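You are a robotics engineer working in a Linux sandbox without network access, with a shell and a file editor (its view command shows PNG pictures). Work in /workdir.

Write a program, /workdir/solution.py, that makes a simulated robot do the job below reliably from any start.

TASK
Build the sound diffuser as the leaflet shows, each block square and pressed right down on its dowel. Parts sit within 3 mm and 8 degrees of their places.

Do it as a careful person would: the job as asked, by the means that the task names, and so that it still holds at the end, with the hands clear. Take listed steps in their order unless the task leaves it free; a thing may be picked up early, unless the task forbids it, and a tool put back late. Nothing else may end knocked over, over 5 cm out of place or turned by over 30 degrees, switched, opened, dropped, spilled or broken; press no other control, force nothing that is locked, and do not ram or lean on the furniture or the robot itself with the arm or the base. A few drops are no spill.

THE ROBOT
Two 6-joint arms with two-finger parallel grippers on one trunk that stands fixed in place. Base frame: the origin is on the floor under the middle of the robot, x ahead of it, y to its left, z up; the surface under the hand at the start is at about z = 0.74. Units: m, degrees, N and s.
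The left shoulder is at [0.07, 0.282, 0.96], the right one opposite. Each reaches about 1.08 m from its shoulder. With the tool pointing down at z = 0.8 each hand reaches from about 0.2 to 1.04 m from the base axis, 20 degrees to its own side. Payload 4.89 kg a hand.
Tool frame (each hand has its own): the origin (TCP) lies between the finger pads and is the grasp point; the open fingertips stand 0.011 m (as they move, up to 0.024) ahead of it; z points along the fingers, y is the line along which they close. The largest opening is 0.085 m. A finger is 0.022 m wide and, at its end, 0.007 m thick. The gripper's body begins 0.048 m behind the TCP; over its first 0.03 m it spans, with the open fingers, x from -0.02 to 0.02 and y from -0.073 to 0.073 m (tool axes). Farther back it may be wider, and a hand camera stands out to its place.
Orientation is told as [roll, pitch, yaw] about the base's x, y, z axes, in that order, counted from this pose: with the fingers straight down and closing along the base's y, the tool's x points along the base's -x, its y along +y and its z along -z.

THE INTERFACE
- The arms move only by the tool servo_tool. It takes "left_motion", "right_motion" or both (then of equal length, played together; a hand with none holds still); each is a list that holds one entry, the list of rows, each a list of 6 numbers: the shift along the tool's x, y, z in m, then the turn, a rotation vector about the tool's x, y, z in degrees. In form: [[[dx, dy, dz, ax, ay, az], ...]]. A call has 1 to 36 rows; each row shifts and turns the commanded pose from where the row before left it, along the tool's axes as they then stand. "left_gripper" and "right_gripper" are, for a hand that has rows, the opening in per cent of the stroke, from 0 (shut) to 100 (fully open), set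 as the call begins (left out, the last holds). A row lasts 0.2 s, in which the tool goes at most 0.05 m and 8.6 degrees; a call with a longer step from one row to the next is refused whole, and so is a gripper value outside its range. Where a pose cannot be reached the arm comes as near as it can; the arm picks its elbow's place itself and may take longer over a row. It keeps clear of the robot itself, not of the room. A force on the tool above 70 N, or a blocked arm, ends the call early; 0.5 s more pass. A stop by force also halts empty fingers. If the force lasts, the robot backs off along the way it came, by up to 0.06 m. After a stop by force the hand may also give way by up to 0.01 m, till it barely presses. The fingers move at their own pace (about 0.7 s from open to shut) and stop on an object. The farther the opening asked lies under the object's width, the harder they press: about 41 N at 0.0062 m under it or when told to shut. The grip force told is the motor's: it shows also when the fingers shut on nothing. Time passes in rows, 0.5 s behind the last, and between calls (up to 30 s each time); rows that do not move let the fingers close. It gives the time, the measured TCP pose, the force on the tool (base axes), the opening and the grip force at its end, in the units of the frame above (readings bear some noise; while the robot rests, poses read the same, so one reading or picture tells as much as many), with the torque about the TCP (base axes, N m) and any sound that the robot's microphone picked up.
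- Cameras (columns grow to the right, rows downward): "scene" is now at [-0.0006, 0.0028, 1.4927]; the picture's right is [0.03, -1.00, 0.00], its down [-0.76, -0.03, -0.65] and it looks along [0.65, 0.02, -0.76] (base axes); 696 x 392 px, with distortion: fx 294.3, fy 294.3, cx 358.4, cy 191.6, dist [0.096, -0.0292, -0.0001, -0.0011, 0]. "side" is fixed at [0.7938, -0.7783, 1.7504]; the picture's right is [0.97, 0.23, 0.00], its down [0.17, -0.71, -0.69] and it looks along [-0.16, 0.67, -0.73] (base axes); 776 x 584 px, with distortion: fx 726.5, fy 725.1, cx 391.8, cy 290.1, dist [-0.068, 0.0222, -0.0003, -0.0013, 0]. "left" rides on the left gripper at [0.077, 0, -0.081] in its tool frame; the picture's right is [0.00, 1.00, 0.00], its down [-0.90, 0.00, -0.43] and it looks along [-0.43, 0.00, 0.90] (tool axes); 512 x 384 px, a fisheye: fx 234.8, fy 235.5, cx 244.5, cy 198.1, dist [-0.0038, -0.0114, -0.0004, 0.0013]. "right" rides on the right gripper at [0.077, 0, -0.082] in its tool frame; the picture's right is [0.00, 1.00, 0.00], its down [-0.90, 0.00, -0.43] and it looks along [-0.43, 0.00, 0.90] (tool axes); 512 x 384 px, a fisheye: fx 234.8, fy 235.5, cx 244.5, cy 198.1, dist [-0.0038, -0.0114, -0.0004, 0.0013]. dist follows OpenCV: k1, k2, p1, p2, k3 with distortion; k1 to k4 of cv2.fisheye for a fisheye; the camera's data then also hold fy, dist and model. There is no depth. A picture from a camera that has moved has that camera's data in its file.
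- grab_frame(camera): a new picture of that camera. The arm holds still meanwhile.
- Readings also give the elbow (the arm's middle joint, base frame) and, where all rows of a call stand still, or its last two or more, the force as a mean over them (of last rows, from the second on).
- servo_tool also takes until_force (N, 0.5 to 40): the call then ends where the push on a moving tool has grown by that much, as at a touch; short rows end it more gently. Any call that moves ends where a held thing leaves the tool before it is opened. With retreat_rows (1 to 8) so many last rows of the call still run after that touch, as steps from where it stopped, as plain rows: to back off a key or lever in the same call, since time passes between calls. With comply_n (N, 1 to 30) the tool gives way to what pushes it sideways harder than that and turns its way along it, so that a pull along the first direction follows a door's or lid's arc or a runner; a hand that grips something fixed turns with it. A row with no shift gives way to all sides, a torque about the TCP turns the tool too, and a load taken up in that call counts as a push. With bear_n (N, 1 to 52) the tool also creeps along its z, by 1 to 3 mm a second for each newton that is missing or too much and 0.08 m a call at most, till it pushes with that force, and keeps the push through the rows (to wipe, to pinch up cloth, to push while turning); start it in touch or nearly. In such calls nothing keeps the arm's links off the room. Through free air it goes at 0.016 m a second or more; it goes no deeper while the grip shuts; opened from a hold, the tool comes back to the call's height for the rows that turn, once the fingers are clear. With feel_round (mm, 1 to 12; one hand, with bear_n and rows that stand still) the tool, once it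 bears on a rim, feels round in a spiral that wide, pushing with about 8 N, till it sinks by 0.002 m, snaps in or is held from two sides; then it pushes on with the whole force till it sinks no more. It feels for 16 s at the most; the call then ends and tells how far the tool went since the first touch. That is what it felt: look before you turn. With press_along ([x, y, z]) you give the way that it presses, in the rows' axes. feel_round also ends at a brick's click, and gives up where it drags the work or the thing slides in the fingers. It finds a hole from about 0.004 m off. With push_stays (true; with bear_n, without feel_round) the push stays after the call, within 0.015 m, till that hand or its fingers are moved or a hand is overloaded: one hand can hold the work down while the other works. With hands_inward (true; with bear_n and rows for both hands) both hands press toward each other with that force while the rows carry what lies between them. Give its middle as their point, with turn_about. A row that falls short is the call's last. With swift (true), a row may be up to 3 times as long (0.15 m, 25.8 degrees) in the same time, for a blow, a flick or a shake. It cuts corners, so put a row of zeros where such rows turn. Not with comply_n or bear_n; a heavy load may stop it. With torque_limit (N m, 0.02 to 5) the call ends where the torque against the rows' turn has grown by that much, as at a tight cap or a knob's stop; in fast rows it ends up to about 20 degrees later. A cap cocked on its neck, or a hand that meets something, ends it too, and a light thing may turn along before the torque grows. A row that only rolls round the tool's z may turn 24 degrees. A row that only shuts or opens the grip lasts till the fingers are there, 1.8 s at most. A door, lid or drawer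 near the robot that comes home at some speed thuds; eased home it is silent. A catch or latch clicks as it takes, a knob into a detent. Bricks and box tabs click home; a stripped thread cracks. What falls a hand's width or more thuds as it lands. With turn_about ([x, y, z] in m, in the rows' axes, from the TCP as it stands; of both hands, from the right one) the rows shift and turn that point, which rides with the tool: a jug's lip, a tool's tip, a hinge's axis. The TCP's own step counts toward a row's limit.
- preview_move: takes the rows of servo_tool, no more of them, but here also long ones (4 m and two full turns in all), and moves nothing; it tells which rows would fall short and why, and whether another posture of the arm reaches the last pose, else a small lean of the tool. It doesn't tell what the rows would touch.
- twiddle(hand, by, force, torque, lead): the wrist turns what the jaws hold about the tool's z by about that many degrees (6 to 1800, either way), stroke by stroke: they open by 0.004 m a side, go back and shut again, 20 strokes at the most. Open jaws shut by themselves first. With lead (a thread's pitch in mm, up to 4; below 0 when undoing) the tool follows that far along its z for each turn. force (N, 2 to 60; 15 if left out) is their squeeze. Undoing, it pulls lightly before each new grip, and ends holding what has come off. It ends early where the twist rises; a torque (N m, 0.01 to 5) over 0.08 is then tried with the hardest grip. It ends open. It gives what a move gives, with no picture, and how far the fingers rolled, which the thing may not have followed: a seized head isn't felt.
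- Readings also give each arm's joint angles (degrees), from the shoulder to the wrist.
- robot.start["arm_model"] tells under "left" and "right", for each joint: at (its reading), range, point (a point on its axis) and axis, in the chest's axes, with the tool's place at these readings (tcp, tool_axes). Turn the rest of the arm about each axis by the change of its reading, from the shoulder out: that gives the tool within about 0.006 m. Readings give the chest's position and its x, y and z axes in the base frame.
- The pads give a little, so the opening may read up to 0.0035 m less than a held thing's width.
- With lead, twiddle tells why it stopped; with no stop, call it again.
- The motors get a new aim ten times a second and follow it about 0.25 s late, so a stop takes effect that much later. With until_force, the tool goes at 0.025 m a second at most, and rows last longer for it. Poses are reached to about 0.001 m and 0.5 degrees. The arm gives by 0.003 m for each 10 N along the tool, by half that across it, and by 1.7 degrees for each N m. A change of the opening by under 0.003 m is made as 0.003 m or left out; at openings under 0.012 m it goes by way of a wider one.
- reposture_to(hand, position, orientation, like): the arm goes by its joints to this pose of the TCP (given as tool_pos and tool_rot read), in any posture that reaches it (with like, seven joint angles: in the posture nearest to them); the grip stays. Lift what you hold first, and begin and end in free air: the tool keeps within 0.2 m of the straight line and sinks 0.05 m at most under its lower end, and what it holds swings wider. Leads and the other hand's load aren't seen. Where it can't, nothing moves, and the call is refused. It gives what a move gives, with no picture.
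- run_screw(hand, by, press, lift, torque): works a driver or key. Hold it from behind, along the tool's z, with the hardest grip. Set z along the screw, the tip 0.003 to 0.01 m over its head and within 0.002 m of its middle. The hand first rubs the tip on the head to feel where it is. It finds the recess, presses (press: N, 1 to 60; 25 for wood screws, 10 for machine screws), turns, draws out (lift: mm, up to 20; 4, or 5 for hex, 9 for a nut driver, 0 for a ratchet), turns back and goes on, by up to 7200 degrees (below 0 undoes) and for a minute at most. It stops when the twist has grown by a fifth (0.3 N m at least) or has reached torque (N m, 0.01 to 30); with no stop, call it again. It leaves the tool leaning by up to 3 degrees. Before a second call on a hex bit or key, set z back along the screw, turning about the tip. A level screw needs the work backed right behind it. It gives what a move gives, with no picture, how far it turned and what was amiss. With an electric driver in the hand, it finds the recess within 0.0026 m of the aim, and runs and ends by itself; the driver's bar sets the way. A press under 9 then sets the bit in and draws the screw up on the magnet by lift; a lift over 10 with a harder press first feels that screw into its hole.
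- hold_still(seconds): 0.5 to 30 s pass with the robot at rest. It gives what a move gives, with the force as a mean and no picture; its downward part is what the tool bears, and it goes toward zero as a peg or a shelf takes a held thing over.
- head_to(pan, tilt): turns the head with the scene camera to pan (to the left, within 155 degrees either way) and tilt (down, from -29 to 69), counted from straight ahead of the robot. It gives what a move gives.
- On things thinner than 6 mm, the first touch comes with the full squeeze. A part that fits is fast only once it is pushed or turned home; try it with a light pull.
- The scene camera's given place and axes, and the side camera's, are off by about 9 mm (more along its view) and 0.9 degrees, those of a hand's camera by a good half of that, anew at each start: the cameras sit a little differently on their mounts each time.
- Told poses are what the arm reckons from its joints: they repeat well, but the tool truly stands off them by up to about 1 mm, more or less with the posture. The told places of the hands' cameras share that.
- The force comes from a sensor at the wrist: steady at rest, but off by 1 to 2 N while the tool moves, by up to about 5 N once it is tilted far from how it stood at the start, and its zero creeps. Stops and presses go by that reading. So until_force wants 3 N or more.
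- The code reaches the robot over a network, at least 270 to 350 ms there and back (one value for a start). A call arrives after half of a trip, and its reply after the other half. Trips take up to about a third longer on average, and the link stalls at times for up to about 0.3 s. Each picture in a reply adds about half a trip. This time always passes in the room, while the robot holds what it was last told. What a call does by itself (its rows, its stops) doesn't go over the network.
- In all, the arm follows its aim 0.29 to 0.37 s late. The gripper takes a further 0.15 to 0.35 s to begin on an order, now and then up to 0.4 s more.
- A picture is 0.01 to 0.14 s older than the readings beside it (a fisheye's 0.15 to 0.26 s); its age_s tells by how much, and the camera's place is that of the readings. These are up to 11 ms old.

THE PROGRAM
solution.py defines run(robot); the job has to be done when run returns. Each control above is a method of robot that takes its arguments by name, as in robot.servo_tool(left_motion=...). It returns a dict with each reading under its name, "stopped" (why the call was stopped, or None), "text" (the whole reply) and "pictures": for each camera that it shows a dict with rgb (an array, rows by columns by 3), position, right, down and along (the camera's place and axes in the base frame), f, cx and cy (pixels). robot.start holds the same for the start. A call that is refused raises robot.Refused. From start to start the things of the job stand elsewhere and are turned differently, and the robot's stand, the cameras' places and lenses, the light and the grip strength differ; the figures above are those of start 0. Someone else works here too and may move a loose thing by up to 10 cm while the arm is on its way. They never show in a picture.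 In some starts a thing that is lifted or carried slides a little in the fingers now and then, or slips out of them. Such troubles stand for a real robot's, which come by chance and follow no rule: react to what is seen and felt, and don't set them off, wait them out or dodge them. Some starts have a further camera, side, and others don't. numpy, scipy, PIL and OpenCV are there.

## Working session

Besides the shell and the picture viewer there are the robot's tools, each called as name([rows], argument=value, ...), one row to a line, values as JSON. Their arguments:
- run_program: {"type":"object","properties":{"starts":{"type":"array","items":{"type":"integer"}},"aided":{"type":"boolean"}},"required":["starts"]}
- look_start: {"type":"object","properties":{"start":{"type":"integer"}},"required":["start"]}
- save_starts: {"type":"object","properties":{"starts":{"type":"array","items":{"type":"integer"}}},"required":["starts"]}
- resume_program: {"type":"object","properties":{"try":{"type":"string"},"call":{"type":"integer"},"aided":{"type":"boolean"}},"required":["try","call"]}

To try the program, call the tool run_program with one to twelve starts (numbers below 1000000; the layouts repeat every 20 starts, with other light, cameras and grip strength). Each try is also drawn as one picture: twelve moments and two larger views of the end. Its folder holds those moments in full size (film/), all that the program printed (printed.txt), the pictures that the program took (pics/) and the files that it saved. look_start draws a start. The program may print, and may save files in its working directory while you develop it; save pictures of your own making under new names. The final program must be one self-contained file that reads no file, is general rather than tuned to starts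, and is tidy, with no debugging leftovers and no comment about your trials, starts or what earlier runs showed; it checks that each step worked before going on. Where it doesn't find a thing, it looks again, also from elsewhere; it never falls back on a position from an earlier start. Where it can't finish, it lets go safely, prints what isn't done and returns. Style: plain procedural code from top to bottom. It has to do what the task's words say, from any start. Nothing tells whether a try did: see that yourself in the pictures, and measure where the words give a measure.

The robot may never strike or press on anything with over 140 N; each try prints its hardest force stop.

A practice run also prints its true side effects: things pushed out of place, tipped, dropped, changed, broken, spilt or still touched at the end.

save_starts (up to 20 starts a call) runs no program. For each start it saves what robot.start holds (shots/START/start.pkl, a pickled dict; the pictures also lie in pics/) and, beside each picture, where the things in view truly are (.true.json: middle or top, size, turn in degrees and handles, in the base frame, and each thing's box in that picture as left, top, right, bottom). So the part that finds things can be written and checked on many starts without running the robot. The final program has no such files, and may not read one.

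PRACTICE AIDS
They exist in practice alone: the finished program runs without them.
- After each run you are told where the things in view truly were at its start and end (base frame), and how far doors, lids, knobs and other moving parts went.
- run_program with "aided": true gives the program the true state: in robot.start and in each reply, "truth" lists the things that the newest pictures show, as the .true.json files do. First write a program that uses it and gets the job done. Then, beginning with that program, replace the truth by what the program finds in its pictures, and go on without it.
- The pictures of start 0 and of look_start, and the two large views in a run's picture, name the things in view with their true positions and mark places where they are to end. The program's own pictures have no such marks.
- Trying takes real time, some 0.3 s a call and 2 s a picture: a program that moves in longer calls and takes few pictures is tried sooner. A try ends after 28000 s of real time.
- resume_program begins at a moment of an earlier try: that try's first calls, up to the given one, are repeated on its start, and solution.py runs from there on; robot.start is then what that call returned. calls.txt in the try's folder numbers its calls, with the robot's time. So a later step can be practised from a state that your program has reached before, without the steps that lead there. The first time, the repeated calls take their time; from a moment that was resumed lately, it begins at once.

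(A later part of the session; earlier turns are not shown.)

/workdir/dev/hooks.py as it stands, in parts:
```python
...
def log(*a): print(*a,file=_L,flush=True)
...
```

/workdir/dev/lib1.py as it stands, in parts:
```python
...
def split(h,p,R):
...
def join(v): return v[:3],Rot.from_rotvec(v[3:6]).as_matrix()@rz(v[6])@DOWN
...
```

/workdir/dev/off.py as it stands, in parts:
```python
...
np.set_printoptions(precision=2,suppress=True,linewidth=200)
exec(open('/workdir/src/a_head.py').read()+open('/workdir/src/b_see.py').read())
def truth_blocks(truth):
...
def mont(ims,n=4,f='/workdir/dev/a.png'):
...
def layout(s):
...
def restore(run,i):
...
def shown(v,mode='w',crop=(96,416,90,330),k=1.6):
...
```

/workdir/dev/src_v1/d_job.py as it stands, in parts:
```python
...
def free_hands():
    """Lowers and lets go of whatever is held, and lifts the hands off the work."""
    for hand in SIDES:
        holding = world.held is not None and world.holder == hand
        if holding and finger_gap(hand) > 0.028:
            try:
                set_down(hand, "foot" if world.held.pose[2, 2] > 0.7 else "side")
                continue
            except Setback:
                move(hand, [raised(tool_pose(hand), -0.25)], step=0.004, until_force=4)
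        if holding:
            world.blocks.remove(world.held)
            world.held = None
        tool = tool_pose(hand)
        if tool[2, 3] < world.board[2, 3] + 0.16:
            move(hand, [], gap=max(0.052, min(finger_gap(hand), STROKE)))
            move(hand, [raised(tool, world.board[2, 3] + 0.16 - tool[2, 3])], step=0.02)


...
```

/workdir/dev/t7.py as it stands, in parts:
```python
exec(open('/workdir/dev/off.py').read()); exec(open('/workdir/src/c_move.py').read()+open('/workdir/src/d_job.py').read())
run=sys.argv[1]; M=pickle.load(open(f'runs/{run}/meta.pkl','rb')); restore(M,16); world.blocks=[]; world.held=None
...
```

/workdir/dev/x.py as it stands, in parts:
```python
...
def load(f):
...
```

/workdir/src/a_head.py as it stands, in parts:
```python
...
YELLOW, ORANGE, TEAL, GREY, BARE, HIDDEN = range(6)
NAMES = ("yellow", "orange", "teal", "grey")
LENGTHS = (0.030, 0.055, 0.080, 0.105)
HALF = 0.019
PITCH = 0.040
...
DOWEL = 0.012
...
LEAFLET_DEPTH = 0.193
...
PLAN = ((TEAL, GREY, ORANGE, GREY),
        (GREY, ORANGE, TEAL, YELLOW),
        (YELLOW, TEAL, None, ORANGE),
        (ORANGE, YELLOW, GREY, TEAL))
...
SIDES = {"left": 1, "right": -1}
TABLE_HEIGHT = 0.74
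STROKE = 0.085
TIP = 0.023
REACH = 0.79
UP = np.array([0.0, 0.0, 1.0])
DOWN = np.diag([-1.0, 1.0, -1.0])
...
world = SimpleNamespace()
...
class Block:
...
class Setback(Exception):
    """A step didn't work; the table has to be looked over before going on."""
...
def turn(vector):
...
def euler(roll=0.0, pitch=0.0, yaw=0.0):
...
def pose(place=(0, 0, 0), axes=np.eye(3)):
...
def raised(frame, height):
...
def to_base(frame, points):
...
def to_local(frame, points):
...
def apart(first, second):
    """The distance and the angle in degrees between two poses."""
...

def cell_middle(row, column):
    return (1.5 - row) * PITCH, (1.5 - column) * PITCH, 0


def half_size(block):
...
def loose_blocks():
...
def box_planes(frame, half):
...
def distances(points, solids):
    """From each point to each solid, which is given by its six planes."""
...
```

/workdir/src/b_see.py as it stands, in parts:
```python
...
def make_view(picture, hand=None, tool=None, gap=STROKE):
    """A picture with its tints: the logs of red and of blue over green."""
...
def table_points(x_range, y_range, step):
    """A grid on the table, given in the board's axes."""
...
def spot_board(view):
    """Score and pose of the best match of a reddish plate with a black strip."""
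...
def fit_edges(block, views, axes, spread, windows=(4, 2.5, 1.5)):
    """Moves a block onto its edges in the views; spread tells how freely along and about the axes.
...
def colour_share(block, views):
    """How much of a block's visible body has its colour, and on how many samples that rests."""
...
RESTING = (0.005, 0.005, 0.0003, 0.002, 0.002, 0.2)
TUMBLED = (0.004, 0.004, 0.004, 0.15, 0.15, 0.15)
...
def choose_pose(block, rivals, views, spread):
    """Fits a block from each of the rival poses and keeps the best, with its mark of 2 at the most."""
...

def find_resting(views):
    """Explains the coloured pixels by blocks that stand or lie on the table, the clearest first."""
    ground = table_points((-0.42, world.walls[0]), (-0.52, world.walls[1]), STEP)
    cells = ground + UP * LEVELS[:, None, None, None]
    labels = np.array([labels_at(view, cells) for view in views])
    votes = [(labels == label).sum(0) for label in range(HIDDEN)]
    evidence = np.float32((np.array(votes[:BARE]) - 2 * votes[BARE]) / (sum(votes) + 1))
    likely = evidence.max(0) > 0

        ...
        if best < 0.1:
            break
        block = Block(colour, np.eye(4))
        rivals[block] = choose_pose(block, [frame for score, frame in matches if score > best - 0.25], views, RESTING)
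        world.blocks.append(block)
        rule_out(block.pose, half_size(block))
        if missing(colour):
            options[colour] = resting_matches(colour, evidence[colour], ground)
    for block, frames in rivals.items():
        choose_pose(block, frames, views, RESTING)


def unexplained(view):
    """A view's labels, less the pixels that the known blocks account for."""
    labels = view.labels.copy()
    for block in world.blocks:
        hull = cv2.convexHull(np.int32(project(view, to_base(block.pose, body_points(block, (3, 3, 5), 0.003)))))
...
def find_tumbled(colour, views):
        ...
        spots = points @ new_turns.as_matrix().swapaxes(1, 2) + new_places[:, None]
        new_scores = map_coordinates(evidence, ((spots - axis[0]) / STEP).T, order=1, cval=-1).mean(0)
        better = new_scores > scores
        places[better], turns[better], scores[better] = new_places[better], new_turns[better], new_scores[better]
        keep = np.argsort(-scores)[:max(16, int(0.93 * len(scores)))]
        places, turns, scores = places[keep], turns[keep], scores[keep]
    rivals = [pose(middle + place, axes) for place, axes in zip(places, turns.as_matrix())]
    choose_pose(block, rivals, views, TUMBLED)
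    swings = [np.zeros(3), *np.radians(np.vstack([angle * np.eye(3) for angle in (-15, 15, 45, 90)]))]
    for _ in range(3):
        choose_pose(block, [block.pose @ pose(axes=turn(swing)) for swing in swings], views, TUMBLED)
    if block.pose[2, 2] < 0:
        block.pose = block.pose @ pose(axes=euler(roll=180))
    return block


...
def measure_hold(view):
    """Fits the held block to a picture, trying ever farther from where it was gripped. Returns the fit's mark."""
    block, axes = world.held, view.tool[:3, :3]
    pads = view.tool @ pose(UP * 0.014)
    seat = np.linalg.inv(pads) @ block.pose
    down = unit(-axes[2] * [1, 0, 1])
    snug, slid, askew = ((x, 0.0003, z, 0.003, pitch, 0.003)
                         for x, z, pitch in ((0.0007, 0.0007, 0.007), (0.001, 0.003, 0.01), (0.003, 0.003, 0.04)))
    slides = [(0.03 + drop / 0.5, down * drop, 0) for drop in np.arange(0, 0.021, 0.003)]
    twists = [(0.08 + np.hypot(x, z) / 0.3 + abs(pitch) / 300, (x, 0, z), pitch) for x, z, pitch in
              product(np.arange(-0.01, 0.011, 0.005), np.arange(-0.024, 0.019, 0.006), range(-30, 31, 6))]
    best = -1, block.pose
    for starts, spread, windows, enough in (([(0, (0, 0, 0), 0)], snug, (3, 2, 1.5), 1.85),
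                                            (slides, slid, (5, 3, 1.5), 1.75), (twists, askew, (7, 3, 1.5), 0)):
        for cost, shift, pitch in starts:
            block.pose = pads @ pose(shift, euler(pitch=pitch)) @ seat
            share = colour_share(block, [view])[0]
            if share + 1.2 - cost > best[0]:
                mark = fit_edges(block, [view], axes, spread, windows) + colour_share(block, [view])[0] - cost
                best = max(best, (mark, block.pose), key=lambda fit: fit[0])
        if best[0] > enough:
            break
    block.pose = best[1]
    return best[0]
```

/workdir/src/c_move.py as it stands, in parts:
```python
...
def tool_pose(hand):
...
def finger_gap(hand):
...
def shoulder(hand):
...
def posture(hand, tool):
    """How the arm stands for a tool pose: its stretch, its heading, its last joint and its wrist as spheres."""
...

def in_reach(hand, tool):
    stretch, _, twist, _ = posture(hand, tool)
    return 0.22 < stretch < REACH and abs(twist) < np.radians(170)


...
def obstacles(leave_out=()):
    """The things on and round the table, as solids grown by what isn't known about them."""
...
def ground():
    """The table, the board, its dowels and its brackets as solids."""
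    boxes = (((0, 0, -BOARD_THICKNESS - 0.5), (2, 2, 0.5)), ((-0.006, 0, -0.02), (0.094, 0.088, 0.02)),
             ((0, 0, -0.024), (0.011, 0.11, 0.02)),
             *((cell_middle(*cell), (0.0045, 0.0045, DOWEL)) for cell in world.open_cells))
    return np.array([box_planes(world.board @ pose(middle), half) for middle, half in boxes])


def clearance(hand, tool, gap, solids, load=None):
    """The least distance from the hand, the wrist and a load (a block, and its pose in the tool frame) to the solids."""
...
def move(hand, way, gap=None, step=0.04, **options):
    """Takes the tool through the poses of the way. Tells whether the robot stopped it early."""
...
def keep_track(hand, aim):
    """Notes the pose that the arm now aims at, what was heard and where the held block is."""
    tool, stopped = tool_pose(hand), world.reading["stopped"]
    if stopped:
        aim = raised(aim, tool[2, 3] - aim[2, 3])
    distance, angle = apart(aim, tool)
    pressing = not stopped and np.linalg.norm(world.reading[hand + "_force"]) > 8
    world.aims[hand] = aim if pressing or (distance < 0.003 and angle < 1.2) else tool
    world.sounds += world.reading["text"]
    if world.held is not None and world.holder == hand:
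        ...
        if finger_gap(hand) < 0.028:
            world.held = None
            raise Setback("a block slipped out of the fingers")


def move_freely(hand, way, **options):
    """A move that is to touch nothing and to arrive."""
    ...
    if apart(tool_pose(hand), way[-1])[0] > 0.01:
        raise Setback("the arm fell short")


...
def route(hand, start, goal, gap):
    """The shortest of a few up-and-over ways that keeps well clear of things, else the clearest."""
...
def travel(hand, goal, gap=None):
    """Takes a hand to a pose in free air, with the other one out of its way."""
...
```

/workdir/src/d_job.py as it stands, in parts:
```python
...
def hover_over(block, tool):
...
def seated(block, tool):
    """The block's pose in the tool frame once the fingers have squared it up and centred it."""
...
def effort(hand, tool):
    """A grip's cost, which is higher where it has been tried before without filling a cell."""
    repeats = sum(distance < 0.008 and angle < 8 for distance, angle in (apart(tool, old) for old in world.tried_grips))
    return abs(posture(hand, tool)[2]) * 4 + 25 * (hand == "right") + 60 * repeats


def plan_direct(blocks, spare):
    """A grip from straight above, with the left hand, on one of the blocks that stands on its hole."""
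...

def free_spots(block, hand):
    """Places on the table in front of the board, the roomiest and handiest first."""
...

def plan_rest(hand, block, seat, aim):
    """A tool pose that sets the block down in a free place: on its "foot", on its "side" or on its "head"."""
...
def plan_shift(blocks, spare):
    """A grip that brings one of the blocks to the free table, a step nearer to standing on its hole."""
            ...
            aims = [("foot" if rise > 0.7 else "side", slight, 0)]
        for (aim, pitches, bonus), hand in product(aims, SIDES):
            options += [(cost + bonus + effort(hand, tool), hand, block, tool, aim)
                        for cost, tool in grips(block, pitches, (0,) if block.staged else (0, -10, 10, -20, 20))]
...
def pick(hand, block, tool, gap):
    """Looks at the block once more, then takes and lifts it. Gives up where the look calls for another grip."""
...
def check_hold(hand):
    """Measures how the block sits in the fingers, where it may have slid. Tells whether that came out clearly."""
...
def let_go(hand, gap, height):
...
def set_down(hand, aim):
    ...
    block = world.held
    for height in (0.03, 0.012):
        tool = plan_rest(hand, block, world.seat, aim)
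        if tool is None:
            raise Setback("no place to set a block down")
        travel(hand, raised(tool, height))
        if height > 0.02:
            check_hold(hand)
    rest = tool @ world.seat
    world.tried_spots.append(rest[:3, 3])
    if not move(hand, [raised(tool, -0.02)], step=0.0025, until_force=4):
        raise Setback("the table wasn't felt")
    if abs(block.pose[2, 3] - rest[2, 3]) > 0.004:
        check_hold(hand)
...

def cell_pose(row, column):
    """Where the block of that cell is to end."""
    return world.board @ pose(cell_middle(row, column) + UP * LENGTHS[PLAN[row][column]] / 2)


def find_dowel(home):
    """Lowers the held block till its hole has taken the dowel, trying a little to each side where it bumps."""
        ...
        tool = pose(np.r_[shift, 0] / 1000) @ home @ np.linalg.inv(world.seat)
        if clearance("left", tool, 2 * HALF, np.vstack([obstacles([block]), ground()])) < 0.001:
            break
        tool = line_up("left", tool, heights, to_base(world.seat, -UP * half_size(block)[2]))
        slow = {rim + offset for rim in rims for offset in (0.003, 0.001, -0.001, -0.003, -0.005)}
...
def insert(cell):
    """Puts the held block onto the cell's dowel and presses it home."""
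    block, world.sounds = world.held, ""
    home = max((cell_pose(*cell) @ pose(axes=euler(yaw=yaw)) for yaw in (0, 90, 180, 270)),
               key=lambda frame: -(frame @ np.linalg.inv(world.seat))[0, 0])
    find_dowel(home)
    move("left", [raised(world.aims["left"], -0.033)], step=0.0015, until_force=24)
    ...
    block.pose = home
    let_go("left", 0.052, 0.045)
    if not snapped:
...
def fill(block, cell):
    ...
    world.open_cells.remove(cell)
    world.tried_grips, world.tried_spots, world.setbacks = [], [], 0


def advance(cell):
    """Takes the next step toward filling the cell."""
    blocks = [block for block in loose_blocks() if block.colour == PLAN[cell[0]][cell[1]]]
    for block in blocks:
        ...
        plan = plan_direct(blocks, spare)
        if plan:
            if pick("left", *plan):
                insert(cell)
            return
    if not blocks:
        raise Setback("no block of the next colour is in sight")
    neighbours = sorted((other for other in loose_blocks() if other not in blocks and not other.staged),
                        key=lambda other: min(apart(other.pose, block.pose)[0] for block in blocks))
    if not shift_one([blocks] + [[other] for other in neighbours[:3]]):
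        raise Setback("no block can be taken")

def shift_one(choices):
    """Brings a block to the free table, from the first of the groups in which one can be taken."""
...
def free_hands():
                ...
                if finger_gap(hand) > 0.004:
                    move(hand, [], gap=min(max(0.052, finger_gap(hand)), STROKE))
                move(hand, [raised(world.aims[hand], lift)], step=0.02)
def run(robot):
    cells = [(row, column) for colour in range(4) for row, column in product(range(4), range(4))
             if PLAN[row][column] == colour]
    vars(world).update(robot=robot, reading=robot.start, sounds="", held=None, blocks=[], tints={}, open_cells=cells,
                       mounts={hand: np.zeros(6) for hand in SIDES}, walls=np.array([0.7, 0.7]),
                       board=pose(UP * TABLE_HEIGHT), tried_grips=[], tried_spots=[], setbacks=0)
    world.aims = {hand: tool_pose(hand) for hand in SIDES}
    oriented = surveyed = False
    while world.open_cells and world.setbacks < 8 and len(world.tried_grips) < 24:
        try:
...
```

View /workdir/runs/010_start9/film.png

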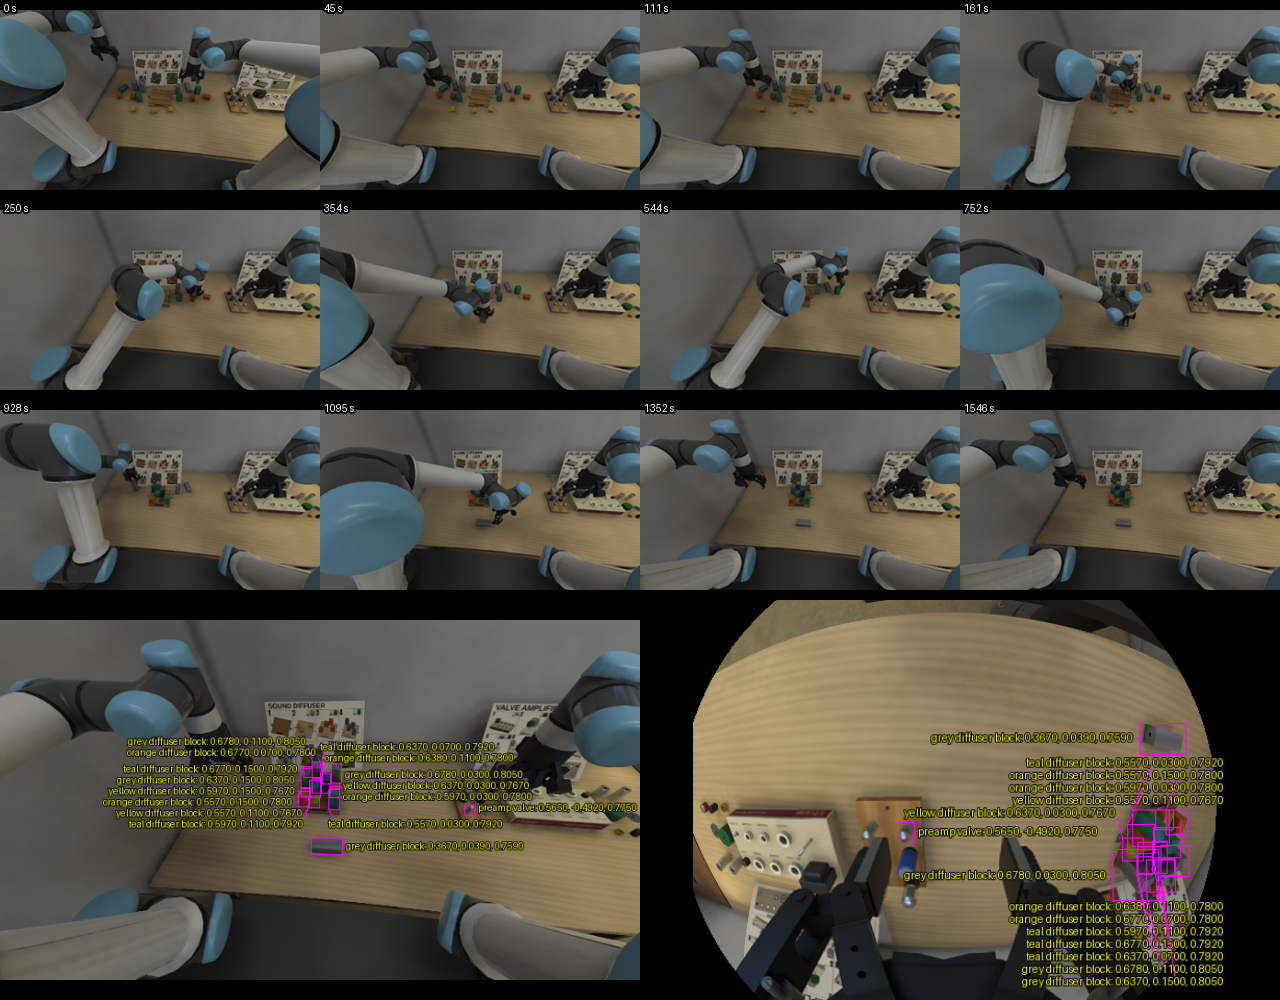

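```bash
cd /workdir; cat > dev/t9.py <<'EOF'
exec(open('/workdir/dev/off.py').read())
ims=[]
for a in sys.argv[1:]:
    run,i=a.split(':'); M=pickle.load(open(f'runs/{run}/meta.pkl','rb')); v=restore(M,int(i)); b=world.held; p=b.pose.copy()
    ims+=[shown(v,'w'),shown(v,'p')]
    print('snug',fit_edges(b,[v],v.tool[:3,:3],(0.0007,0.0003,0.0007,0.003,0.007,0.003),(3,2,1.5)),colour_share(b,[v])); b.pose=p
    print(measure_hold(v),apart(p,b.pose),colour_share(b,[v])); ims.append(shown(v,'w'))
mont(ims,3)
EOF
export OMP_NUM_THREADS=1; grep -B1 -E "mark 1\.[0-6]" runs/010_start[68]/log.txt | cut -c1-100; python dev/t9.py 010_start8:35
```

```text
runs/010_start6/log.txt-  338 pic 59 left
runs/010_start6/log.txt:    mark 1.66 slid [ 0.3 -0.2  0. ] 0.2
--
runs/010_start8/log.txt-  101 pic 35 left
runs/010_start8/log.txt:    mark 1.59 slid [-2.1 -0.2  8.3] 12.9
snug 0.65 (np.float64(0.8620689655172413), np.int64(58))
1.5866666666666667 (np.float64(0.008586251747353888), np.float64(12.888831294980161)) (np.float64(1.0), np.int64(61))
```

View /workdir/dev/a.png

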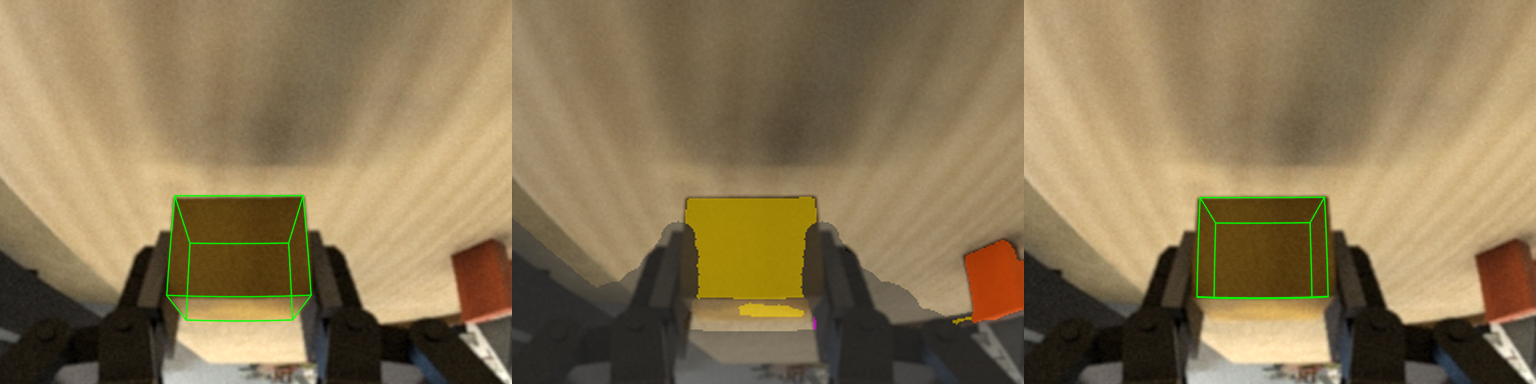

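```bash
cd /workdir; python - <<'EOF'
def sub(f,a,b):
    s=open(f).read(); assert s.count(a)==1,(f,a,s.count(a)); open(f,'w').write(s.replace(a,b))
def cut(f,a,b,new):
    s=open(f).read(); i=s.index(a); j=s.index(b,i) if b else len(s); open(f,'w').write(s[:i]+new+s[j:])
A,B,C,D=['src/'+x for x in ('a_head.py','b_see.py','c_move.py','d_job.py')]
# in-hand fit: a twist has to fit clearly
sub(B,'''                mark = fit_edges(block, [view], axes, spread, windows) + colour_share(block, [view])[0] - cost
                best = max(best, (mark, block.pose), key=lambda fit: fit[0])
''','''                mark = fit_edges(block, [view], axes, spread, windows) + colour_share(block, [view])[0]
                mark -= cost * (1 if mark > 1.78 else 2)
                best = max(best, (mark, block.pose), key=lambda fit: fit[0])
''')
# rocking a pose
sub(B,'''    swings = [np.zeros(3), *np.radians(np.vstack([angle * np.eye(3) for angle in (-15, 15, 45, 90)]))]
    for _ in range(3):
        choose_pose(block, [block.pose @ pose(axes=turn(swing)) for swing in swings], views, TUMBLED)
''','''    rock(block, views, (-15, 15, 45, 90))
''')
sub(B,'''def find_resting(views):''','''def rock(block, views, angles):
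    """Tries for a better fit with the block tipped by the angles about each of its axes."""
    swings = [np.zeros(3), *np.radians(np.vstack([angle * np.eye(3) for angle in angles]))]
    for _ in range(3):
        choose_pose(block, [block.pose @ pose(axes=turn(swing)) for swing in swings], views, TUMBLED)


def find_resting(views):''')
sub(B,'''    for block, frames in rivals.items():
        choose_pose(block, frames, views, RESTING)
''','''    for block, frames in rivals.items():
        choose_pose(block, frames, views, RESTING)
        if 1.3 < block.mark < 1.7:
            flat = block.mark, block.pose
            rock(block, views, (-8, 8))
            if block.mark < flat[0] + 0.1:
                block.mark, block.pose = flat
''')
# reach
sub(C,'''    return 0.22 < stretch < REACH and abs(twist) < np.radians(170)
''','''    return 0.22 < stretch < REACH and abs(twist) < np.radians(170) and not repeats(tool, world.missed[hand], 0.05, 15)
''')
sub(C,'''def in_reach(hand, tool):''','''def repeats(tool, earlier, distance, angle):
    """How many of the earlier poses are much the same as this one."""
    return sum(np.less(apart(tool, old), (distance, angle)).all() for old in earlier)


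def in_reach(hand, tool):''')
sub(C,'''        raise Setback("the arm fell short")
''','''        world.missed[hand].append(way[-1])
        raise Setback("the arm fell short")
''')
sub(C,'''            world.held = None
            raise Setback("a block slipped''','''            world.blocks.remove(world.held)
            world.held = None
            raise Setback("a block slipped''')
cut(D,'''    repeats = sum(''','def plan_direct','''    return abs(posture(hand, tool)[2]) * 4 + 25 * (hand == "right") + 60 * repeats(tool, world.tried_grips, 0.01, 8)


''')
sub(D,'''    world.tried_grips, world.tried_spots, world.setbacks = [], [], 0
''','''    forget_tries()
    world.setbacks = 0


def forget_tries():
    world.tried_grips, world.tried_spots, world.missed = [], [], {hand: [] for hand in SIDES}
''')
sub(D,"board=pose(UP * TABLE_HEIGHT), tried_grips=[], tried_spots=[], setbacks=0)\n","board=pose(UP * TABLE_HEIGHT), setbacks=0)\n    forget_tries()\n")
sub(D,"world.setbacks < 8 and len(world.tried_grips) < 24","world.setbacks < 16 and len(world.tried_grips) < 40")
sub(D,'''        raise Setback("no block can be taken")''','''        forget_tries()
        raise Setback("no block can be taken")''')
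sub(D,'''        for (aim, pitches, bonus), hand in product(aims, SIDES):
''','''        for (aim, pitches, bonus), hand in product(aims, ["left"] if block.staged else SIDES):
''')
# setting down with the first plan where the second fails
sub(D,'''    for height in (0.03, 0.012):
        tool = plan_rest(hand, block, world.seat, aim)
        if tool is None:
            raise Setback("no place to set a block down")
        travel(hand, raised(tool, height))
        if height > 0.02:
            check_hold(hand)
    rest = tool @ world.seat
''','''    tool = plan_rest(hand, block, world.seat, aim)
    if tool is None:
        raise Setback("no place to set a block down")
    rest = tool @ world.seat
    travel(hand, raised(tool, 0.035))
    check_hold(hand)
    level = rest @ np.linalg.inv(world.seat)
    if clearance(hand, level, 2 * HALF, ground()) > 0 and in_reach(hand, level):
        tool = level
    move_freely(hand, [raised(tool, 0.014)], step=0.02)
''')
# the hand's turn over a cell
sub(D,'''def find_dowel(home):''','''def plan_insert(block, seat, cell, solids):
    """The block's pose on its cell that leaves the hand the most room among the solids, and that room."""
    options = [(-1, -1, cell_pose(*cell))]
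    for yaw in (0, 90, 180, 270):
        home = cell_pose(*cell) @ pose(axes=euler(yaw=yaw))
        tool = home @ np.linalg.inv(seat)
        if in_reach("left", tool) and tool[0, 0] < 0.5:
            room = min(clearance("left", raised(tool, height), RELEASE, solids) for height in np.arange(0, 0.09, 0.01))
            options.append((min(room, 0.004) - 0.001 * tool[0, 0], room, home))
    _, room, home = max(options, key=lambda option: option[0])
    return home, room


def in_the_way(block, seat, cell):
    """A loose block that has to go before the hand has room over the cell, or None."""
    if plan_insert(block, seat, cell, obstacles([block]))[1] > 0.003:
        return None
    home, _ = plan_insert(block, seat, cell, obstacles(loose_blocks()))
    tools = [raised(home @ np.linalg.inv(seat), height) for height in np.arange(0, 0.09, 0.01)]
    for other in loose_blocks():
        solid = box_planes(other.pose, half_size(other))[None]
        if other is not block and min(clearance("left", tool, RELEASE, solid) for tool in tools) <= 0.003:
            return other
    return None


def find_dowel(home):''')
sub(D,'''        if clearance("left", tool, 2 * HALF, np.vstack([obstacles([block]), ground()])) < 0.001:
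            break
''','')
sub(D,'''    home = max((cell_pose(*cell) @ pose(axes=euler(yaw=yaw)) for yaw in (0, 90, 180, 270)),
               key=lambda frame: -(frame @ np.linalg.inv(world.seat))[0, 0])
''','''    home, _ = plan_insert(block, world.seat, cell, obstacles([block]))
''')
sub(D,'let_go("left", 0.052, 0.045)','let_go("left", RELEASE, 0.045)')
sub(D,'max(0.052, finger_gap(hand))','max(RELEASE, finger_gap(hand))')
sub(A,'TIP = 0.023\n','RELEASE = 0.049\nTIP = 0.023\n')
sub(D,'''        if plan:
            if pick("left", *plan):
                insert(cell)
            return
''','''        if plan:
            block, tool, gap = plan
            other = in_the_way(block, seated(block, tool), cell)
            if not (other and shift_one([[other]])) and pick("left", block, tool, gap):
                insert(cell)
            return
''')
EOF
cat > dev/t10.py <<'EOF'
exec(open('/workdir/dev/off.py').read()); exec(open('/workdir/src/c_move.py').read()+open('/workdir/src/d_job.py').read())
forget_tries(); world.open_cells=[]; world.walls=np.array([.376,.496]); world.held=None
for bx,by in ((.617,.09),(.617,.19),(.667,.09),(.767,.09),(.767,.19)):
    world.board=pose([bx,by,.752]); world.leaflet=world.board@pose([.15,0,-.012]); print(bx,by)
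    for x in (-.3,-.25,-.2):
        row=[]
        for y in np.arange(-.25,.21,.05):
            ok=''
            for yaw in (90,-90):
                b=Block(GREY,pose([bx+x,by+y,.759],euler(yaw=yaw)@euler(pitch=90)),staged=True); world.blocks=[b]
                p=plan_shift([b],.008); ok+=p[4][0] if p else '-'
            row.append('%s%.2f'%(ok,np.hypot(bx+x-.06,by+y-.42)))
        print('  ',x,*row)
EOF
export OMP_NUM_THREADS=1; python dev/t10.py
```

```text
0.617 0.09
   -0.3 fs0.63 ff0.59 ff0.54 sf0.50 sf0.46 sf0.42 sf0.38 sf0.34 sf0.31 sf0.29
   -0.25 fs0.66 ff0.61 ff0.57 ff0.53 sf0.49 sf0.45 sf0.42 sf0.38 sf0.36 sf0.33
   -0.2 fs0.68 ff0.64 ff0.60 ff0.56 ff0.52 ff0.49 ff0.45 sf0.42 sf0.40 sf0.38
0.617 0.19
   -0.3 ff0.54 sf0.50 sf0.46 sf0.42 sf0.38 sf0.34 sf0.31 sf0.29 sf0.27 sf0.26
   -0.25 ff0.57 ff0.53 sf0.49 sf0.45 sf0.42 sf0.38 sf0.36 ff0.33 sf0.32 sf0.31
   -0.2 fs0.60 ff0.56 ff0.52 ff0.49 ff0.45 ff0.42 ff0.40 ff0.38 sf0.37 sf0.36
0.667 0.09
   -0.3 fs0.66 ff0.61 ff0.57 ff0.53 sf0.49 sf0.45 sf0.42 sf0.38 sf0.36 sf0.33
   -0.25 fs0.68 ff0.64 ff0.60 ff0.56 ff0.52 ff0.49 ff0.45 sf0.42 sf0.40 sf0.38
   -0.2 fs0.71 fs0.67 ff0.63 ff0.59 ff0.56 ff0.52 ff0.49 sf0.47 sf0.45 sf0.43
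0.767 0.09
   -0.3 fs0.71 fs0.67 ff0.63 ff0.59 ff0.56 ff0.52 ff0.49 sf0.47 sf0.45 sf0.43
   -0.25 fs0.74 fs0.70 ff0.66 ff0.63 ff0.59 ff0.56 ff0.54 sf0.51 sf0.49 sf0.48
   -0.2 fs0.77 fs0.73 fs0.70 ff0.66 ff0.63 ff0.60 ff0.58 sf0.56 sf0.54 sf0.52
0.767 0.19
   -0.3 ff0.63 ff0.59 ff0.56 ff0.52 ff0.49 ff0.47 ff0.45 ff0.43 sf0.41 sf0.41
   -0.25 ff0.66 ff0.63 ff0.59 ff0.56 ff0.54 ff0.51 ff0.49 ff0.48 sf0.46 sf0.46
   -0.2 fs0.70 ff0.66 ff0.63 ff0.60 ff0.58 ff0.56 ff0.54 ff0.52 sf0.51 sf0.51
```

```bash
cd /workdir; python - <<'EOF'
def sub(f,a,b):
    s=open(f).read(); assert s.count(a)==1,(f,a,s.count(a)); open(f,'w').write(s.replace(a,b))
def cut(f,a,b,new):
    s=open(f).read(); i=s.index(a); j=s.index(b,i) if b else len(s); open(f,'w').write(s[:i]+new+s[j:])
A,B,C,D=['src/'+x for x in ('a_head.py','b_see.py','c_move.py','d_job.py')]
cut(D,'def free_spots(','def plan_rest','''def free_spots(block):
    """Places on the table in front of the board; first those with room where the left hand can lean either way."""
    spots = table_points((-0.3, -0.19), (-0.3, 0.21), 0.05).reshape(-1, 3)
    rooms = distances(spots + 0.02 * UP, obstacles([block])).min(1)
    ranges = np.linalg.norm((spots - shoulder("left"))[:, :2], axis=1)
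    costs = (0.5 * np.maximum(abs(ranges - 0.575), 0.03) + 0.05 * abs(spots[:, 1]) - np.minimum(rooms, 0.11)
             + 0.03 * (to_local(world.board, spots)[:, 0] < -0.275))
    costs += [0.03 * sum(np.linalg.norm((spot - used)[:2]) < 0.03 for used in world.tried_spots) for spot in spots]
    return [spots[i] for i in np.argsort(costs) if rooms[i] > 0.05 and 0.42 < ranges[i] < 0.78][:10]


''')
sub(D,'free_spots(block, hand):','free_spots(block):')
EOF
cat > dev/t3.py <<'EOF'
# offline planner with an ideal robot
exec(open('/workdir/dev/off.py').read()); exec(open('/workdir/src/c_move.py').read()+open('/workdir/src/d_job.py').read())
rng=np.random.default_rng(int(sys.argv[2]) if len(sys.argv)>2 else 0)
def tr(h,goal,gap):
    try: route(h,cur[h],goal,gap)
    except Setback: out.append('NOROUTE')
    cur[h]=goal
def pick(h,b,tool,gap):
    world.tried_grips.append(tool); tr(h,hover_over(b,tool),gap); world.held,world.seat=b,seated(b,tool)
    out.append(('R' if h=='right' else '')+NAMES[b.colour][0]+('n' if gap<.055 else '')+('*' if b.colour!=PLAN[world.open_cells[0][0]][world.open_cells[0][1]] else '')); return True
def set_down(h,aim):
    b=world.held; tool=plan_rest(h,b,world.seat,aim); tr(h,raised(tool,.035),.038); b.pose=tool@world.seat; b.staged=True; world.held=None
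    world.tried_spots.append(b.pose[:3,3]); cur[h]=hover_over(b,tool); out[-1]+='>'+aim[0]
def insert(c):
    b=world.held; home,room=plan_insert(b,world.seat,c,obstacles([b])); tool=home@np.linalg.inv(world.seat)
    tr('left',raised(tool,LENGTHS[b.colour]),.038); world.held=None; fill(b,c)
    out[-1]+=('T' if tool[0,0]>-.5 else '')+('(%.0f)'%(room*1000) if room<.003 else '')+'.'
def find_hole(b):
    b.spots[rng.integers(2)].append((7,.5))
for s in map(int,sys.argv[1].split(',')):
    st=pickle.load(open(f'shots/{s}/start.pkl','rb')); world.mounts={h:np.zeros(6) for h in SIDES}; forget_tries()
    world.reading=st; sp=[spot_board(make_view(st['pictures']['scene']))]+[spot_board(make_view(st['pictures'][h],h,tool_pose(h))) for h in SIDES]; b=np.median([x[1][:3,3] for x in sp],axis=0)
    world.board=pose([0.617+0.05*round((b[0]-.617)/.05),0.09+0.05*round((b[1]-.09)/.05),.752]); world.walls=np.array([.376,.496]); world.held=None
    L=layout(s); world.blocks=truth_blocks(L); lf=[t for t in L if 'diffuser leaflet' in t['name']]
    world.leaflet=pose([*lf[0]['centre'][:2],.74],euler(yaw=lf[0]['yaw']+90))@pose([-LEAFLET_DEPTH/2,0,0]) if lf else world.board@pose([.15,-.02,-.012])
    t0=time.time(); out=[]
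    world.open_cells=[c for k in range(4) for c in product(range(4),range(4)) if PLAN[c[0]][c[1]]==k]
    cur={'left':pose(to_base(world.board,(-.2,.22,.3)),DOWN),'right':pose((.42,-.42,1.05),DOWN)}
    for it in range(60):
        if not world.open_cells: break
        try: advance(world.open_cells[0])
        except Setback as e: out.append('!!'+str(e)); break
    print(s,len(world.open_cells),'%.0fs'%(time.time()-t0),' '.join(out),flush=True)
EOF
export OMP_NUM_THREADS=1; python dev/t3.py 0,1,2,3,4,5,6,7,8,9 > /tmp/a.txt 2>&1 & python dev/t3.py 10,11,12,13,14,15,16,17,18,19 > /tmp/b.txt 2>&1; wait; cat /tmp/a.txt /tmp/b.txt
```

```text
0 0 9s y. y. y. o. o. o>s o>f o. o>s o>f o. t. t>s t>f t. Rt>s t>f t. tn>s t>f t. g. g. g. gn>s g>f g.
1 0 5s y. y. y. o. o. o>s o>f o. o>s o>f o. t. t. t. t>s t>f t. g. g. g. g.
2 0 8s y. y. y. o. o>s o>f o. o>s o>f o. o>s o>f o. tT. t. tn>s t>f t. t>f t. g. g. g. g>f g.
3 0 4s y. y. y. o. o. o. o>s o>f o. t. tn. t. Rt>s t>f t. g. g. g>f g. gn>s g>f g.
4 0 11s y. y. y. o. o>s o>f o. o>s o>f o. o>s o>f o. t>s t>f t. t>s t>f t. Rt>f t. t>s t>f t. g. g. g>f g. g>f g.
5 0 7s y. y. y. o. o>s o>f o. o>f o. o>s o>f o. t. tn. t>f t. Rt>s t>f t. gn. g. g. g.
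6 0 11s y. y. y. o. o>s o>f o. o>s o>f o. o>s o>f o. t. t. t>s t>f t. Rt>f t. g. g>f g. g>s g>f g. g>f g.
7 0 9s yT. y. y. o. o>s o>f o. o>s o>f o. on>f o. tT. t. t>s t>f t. Rt>s t>f t. g. g. g>f g. g>s g>f g.
8 0 6s y. y. y. o. o. o>s o>f o. o>s o>f o. t. t>s t>f t. t>s t>f t. t>s t>f t. g. g. gn. g>f g.
9 0 5s y. y. y. o. o. o>f o. o>s o>f o. t. t. t>f t. t>s t>f t. gn. g. g. g>s g>f g.
10 0 10s yT. y. y. o. o. o>s o>f o. o>s o>f o. t. t. t>s t>f t. Rt>s t>f t. g. g>s g>f g. g>f g. g>s g>f g.
11 0 5s y. y. y. o. o. o>s o>f o. on>s o>f o. t. t. t>s t>f t. Rt>f t. gn. g. g>f g. g>s g>f g.
12 0 3s y. y. y. o. o. o>s o>f o. o>s o>f o. t. t. tn>s t>f t. t>s t>f t. g. g. gn. g.
13 0 9s yT. y. y. o. o>s o>f o. o>s o>f o. o>s o>f o. t. t. t>s t>f t. Rt>f t. g. g. g. g>s g>f g.
14 0 5s g*>f y. y. y. o. on. o>s o>f o. o>s o>f o. t. t. t. t>f t. g. g. g. g.
15 0 11s y. y. y. o. o. o>f o. o>s o>f o. t. t>s t>f t. t>s t>f t. Rt>s t>f t. g. g>s g>f g. g>s g>f g. g>f g.
16 0 5s y. y. y. on. o. o. o>f o. t. t. t>s t>f t. t>f t. g. g. g. g>f g.
17 0 6s y. y. y. o. o. o>s o>f o. o>s o>f o. t. t. t>s t>f t. Rt>s t>f t. g. g. g. g.
18 0 13s g*>f y. y. y. on. o>s o>f o. o>s o>f o. o>s o>f o. t>s t>f t. t>s t>s t>s t>f t. t>s t>s t>f t. t>s t>s t>s t>s t>s t>s t>s t>s t>s t>f t. g. g. g. g.
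19 0 2s yn. y. y. o. o. o. o>s o>f o. t. t. t. t>s t>f t. g. g. g. g>s g>f g.
```

```bash
cd /workdir; python - <<'EOF'
def sub(f,a,b):
    s=open(f).read(); assert s.count(a)==1,(f,a,s.count(a)); open(f,'w').write(s.replace(a,b))
def cut(f,a,b,new):
    s=open(f).read(); i=s.index(a); j=s.index(b,i) if b else len(s); open(f,'w').write(s[:i]+new+s[j:])
A,B,C,D=['src/'+x for x in ('a_head.py','b_see.py','c_move.py','d_job.py')]
cut(D,'def free_spots(','def plan_rest','''def free_spots(block):
    """Places on the table in front of the board, the best first.

    A block whose turn it is goes where the left hand can lean either way over it; others keep out of there.
    """
    spots, solids = table_points((-0.3, -0.19), (-0.35, 0.36), 0.05).reshape(-1, 3), obstacles([block])
    rooms, *beside = (distances(spots + offset, solids).min(1)
                      for offset in ((0, 0, 0.02), (0, 0.09, 0.07), (0, -0.09, 0.07), (0, 0.16, 0.11), (0, -0.16, 0.11)))
    ranges = np.linalg.norm((spots - shoulder("left"))[:, :2], axis=1)
    costs = 0.5 * np.maximum(abs(ranges - 0.575), 0.03) - np.minimum(np.min(beside, axis=0), 0.07)
    if block.colour != colour_of(world.open_cells[0]):
        costs = -0.5 * abs(ranges - 0.575)
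    costs += 0.05 * abs(spots[:, 1]) - np.minimum(rooms, 0.11) + 0.03 * (to_local(world.board, spots)[:, 0] < -0.275)
    costs += [0.02 * sum(np.linalg.norm((spot - used)[:2]) < 0.03 for used in world.tried_spots) for spot in spots]
    return [spots[i] for i in np.argsort(costs) if rooms[i] > 0.05 and 0.42 < ranges[i] < 0.76][:12]


''')
sub(A,'def cell_middle(row, column):\n    return','def colour_of(cell):\n    return PLAN[cell[0]][cell[1]]\n\n\ndef cell_middle(cell):\n    row, column = cell\n    return')
sub(C,'cell_middle(*cell)','cell_middle(cell)')
s=open(D).read()
s=s.replace('cell_pose(*cell)','cell_pose(cell)').replace('def cell_pose(row, column):','def cell_pose(cell):').replace('cell_middle(row, column) + UP * LENGTHS[PLAN[row][column]]','cell_middle(cell) + UP * LENGTHS[colour_of(cell)]').replace('PLAN[cell[0]][cell[1]]','colour_of(cell)')
open(D,'w').write(s)
sub(D,'''    cells = [(row, column) for colour in range(4) for row, column in product(range(4), range(4))
             if PLAN[row][column] == colour]
''','''    cells = [cell for colour in range(4) for cell in product(range(4), range(4)) if colour_of(cell) == colour]
''')
EOF
export OMP_NUM_THREADS=1; python dev/t3.py 0,1,2,3,4,5,6,7,8,9 1 > /tmp/a.txt 2>&1 & python dev/t3.py 10,11,12,13,14,15,16,17,18,19 1 > /tmp/b.txt 2>&1; wait; cat /tmp/a.txt /tmp/b.txt | grep -E "\*|>s .>s|>f .>f|NOR|!!|\(|rror"; python dev/t3.py 14,18,18,18 2
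```

```text
14 0 3s g*>f y. y. y. o. on. o>s o>f o. o>s o>f o. t. t. t. t>f t. g. g. g. g.
18 0 8s g*>f y. y. y. on. o>s o>f o. o>s o>f o. o>f o. t>s t>f t. t>s t>f t. t>s t>s t>f t. t>s t>f t. g. g. g. g.
14 0 3s g*>f y. y. y. o. on. o>s o>f o. o>s o>f o. t. t. t. t>f t. g. g. g. g.
18 0 8s g*>f y. y. y. on. o>s o>f o. o>s o>f o. o>f o. t>s t>f t. t>s t>s t>f t. t>s t>f t. t>s t>f t. g. g. g. g.
18 0 8s g*>f y. y. y. on. o>s o>f o. o>s o>f o. o>f o. t>s t>s t>f t. t>s t>f t. t>s t>f t. t>s t>f t. g. g. g. g.
18 0 9s g*>f y. y. y. on. o>s o>f o. o>s o>f o. o>f o. t>s t>s t>f t. t>s t>f t. t>s t>f t. t>s t>f t. g. g. g. g.
```

```bash
cd /workdir; cat > dev/drop.py <<'EOF'

# ======== development: let blocks fall over the board ========
_rng=[None]; _drops=[0]; _last=[None]
_fd=find_dowel
def find_dowel(home):
    if _rng[0] is None: _rng[0]=np.random.default_rng(int(abs(world.board[:3,3].sum())*1e7))
    r=_rng[0]; n=len(world.open_cells)
    if _last[0]!=n and r.random()<0.62:
        _last[0]=n; _drops[0]+=1; mode=r.choice(3,p=[.25,.55,.2]); tool=home@np.linalg.inv(world.seat)
        tall=max([DOWEL]+[LENGTHS[b.colour] for b in world.blocks if b.placed])
        rim=max([DOWEL]+[LENGTHS[o.colour] for o in world.blocks if o.placed and np.linalg.norm((o.pose-home)[:2,3])<1.6*PITCH])
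        if mode==1: travel('left',pose(np.r_[r.uniform(-.07,.07,2)+(world.board-home)[:2,3],tall+.025])@tool)
        else:
            travel('left',raised(tool,rim+.018))
            if mode==2: move('left',[raised(tool,.016)],step=.005,until_force=5)
        log('DROP',mode,NAMES[world.held.colour],world.held.pose[:3,3]*1000)
        move('left',[],gap=.046); move('left',[raised(world.aims['left'],.03)],step=.02); move('left',[],gap=0); move('left',[],gap=0)
    _fd(home)
EOF
cat > build.sh <<'EOF'
#!/bin/bash
cd /workdir; cat src/a_head.py src/b_see.py src/c_move.py src/d_job.py > solution.py
[ "$1" = final ] || cat dev/hooks.py >> solution.py
[ "$1" = drop ] && cat dev/drop.py >> solution.py
python -m py_compile solution.py; wc -l solution.py
EOF
./build.sh drop; python -m pyflakes solution.py 2>/dev/null | head
```

```text
1566 solution.py
```

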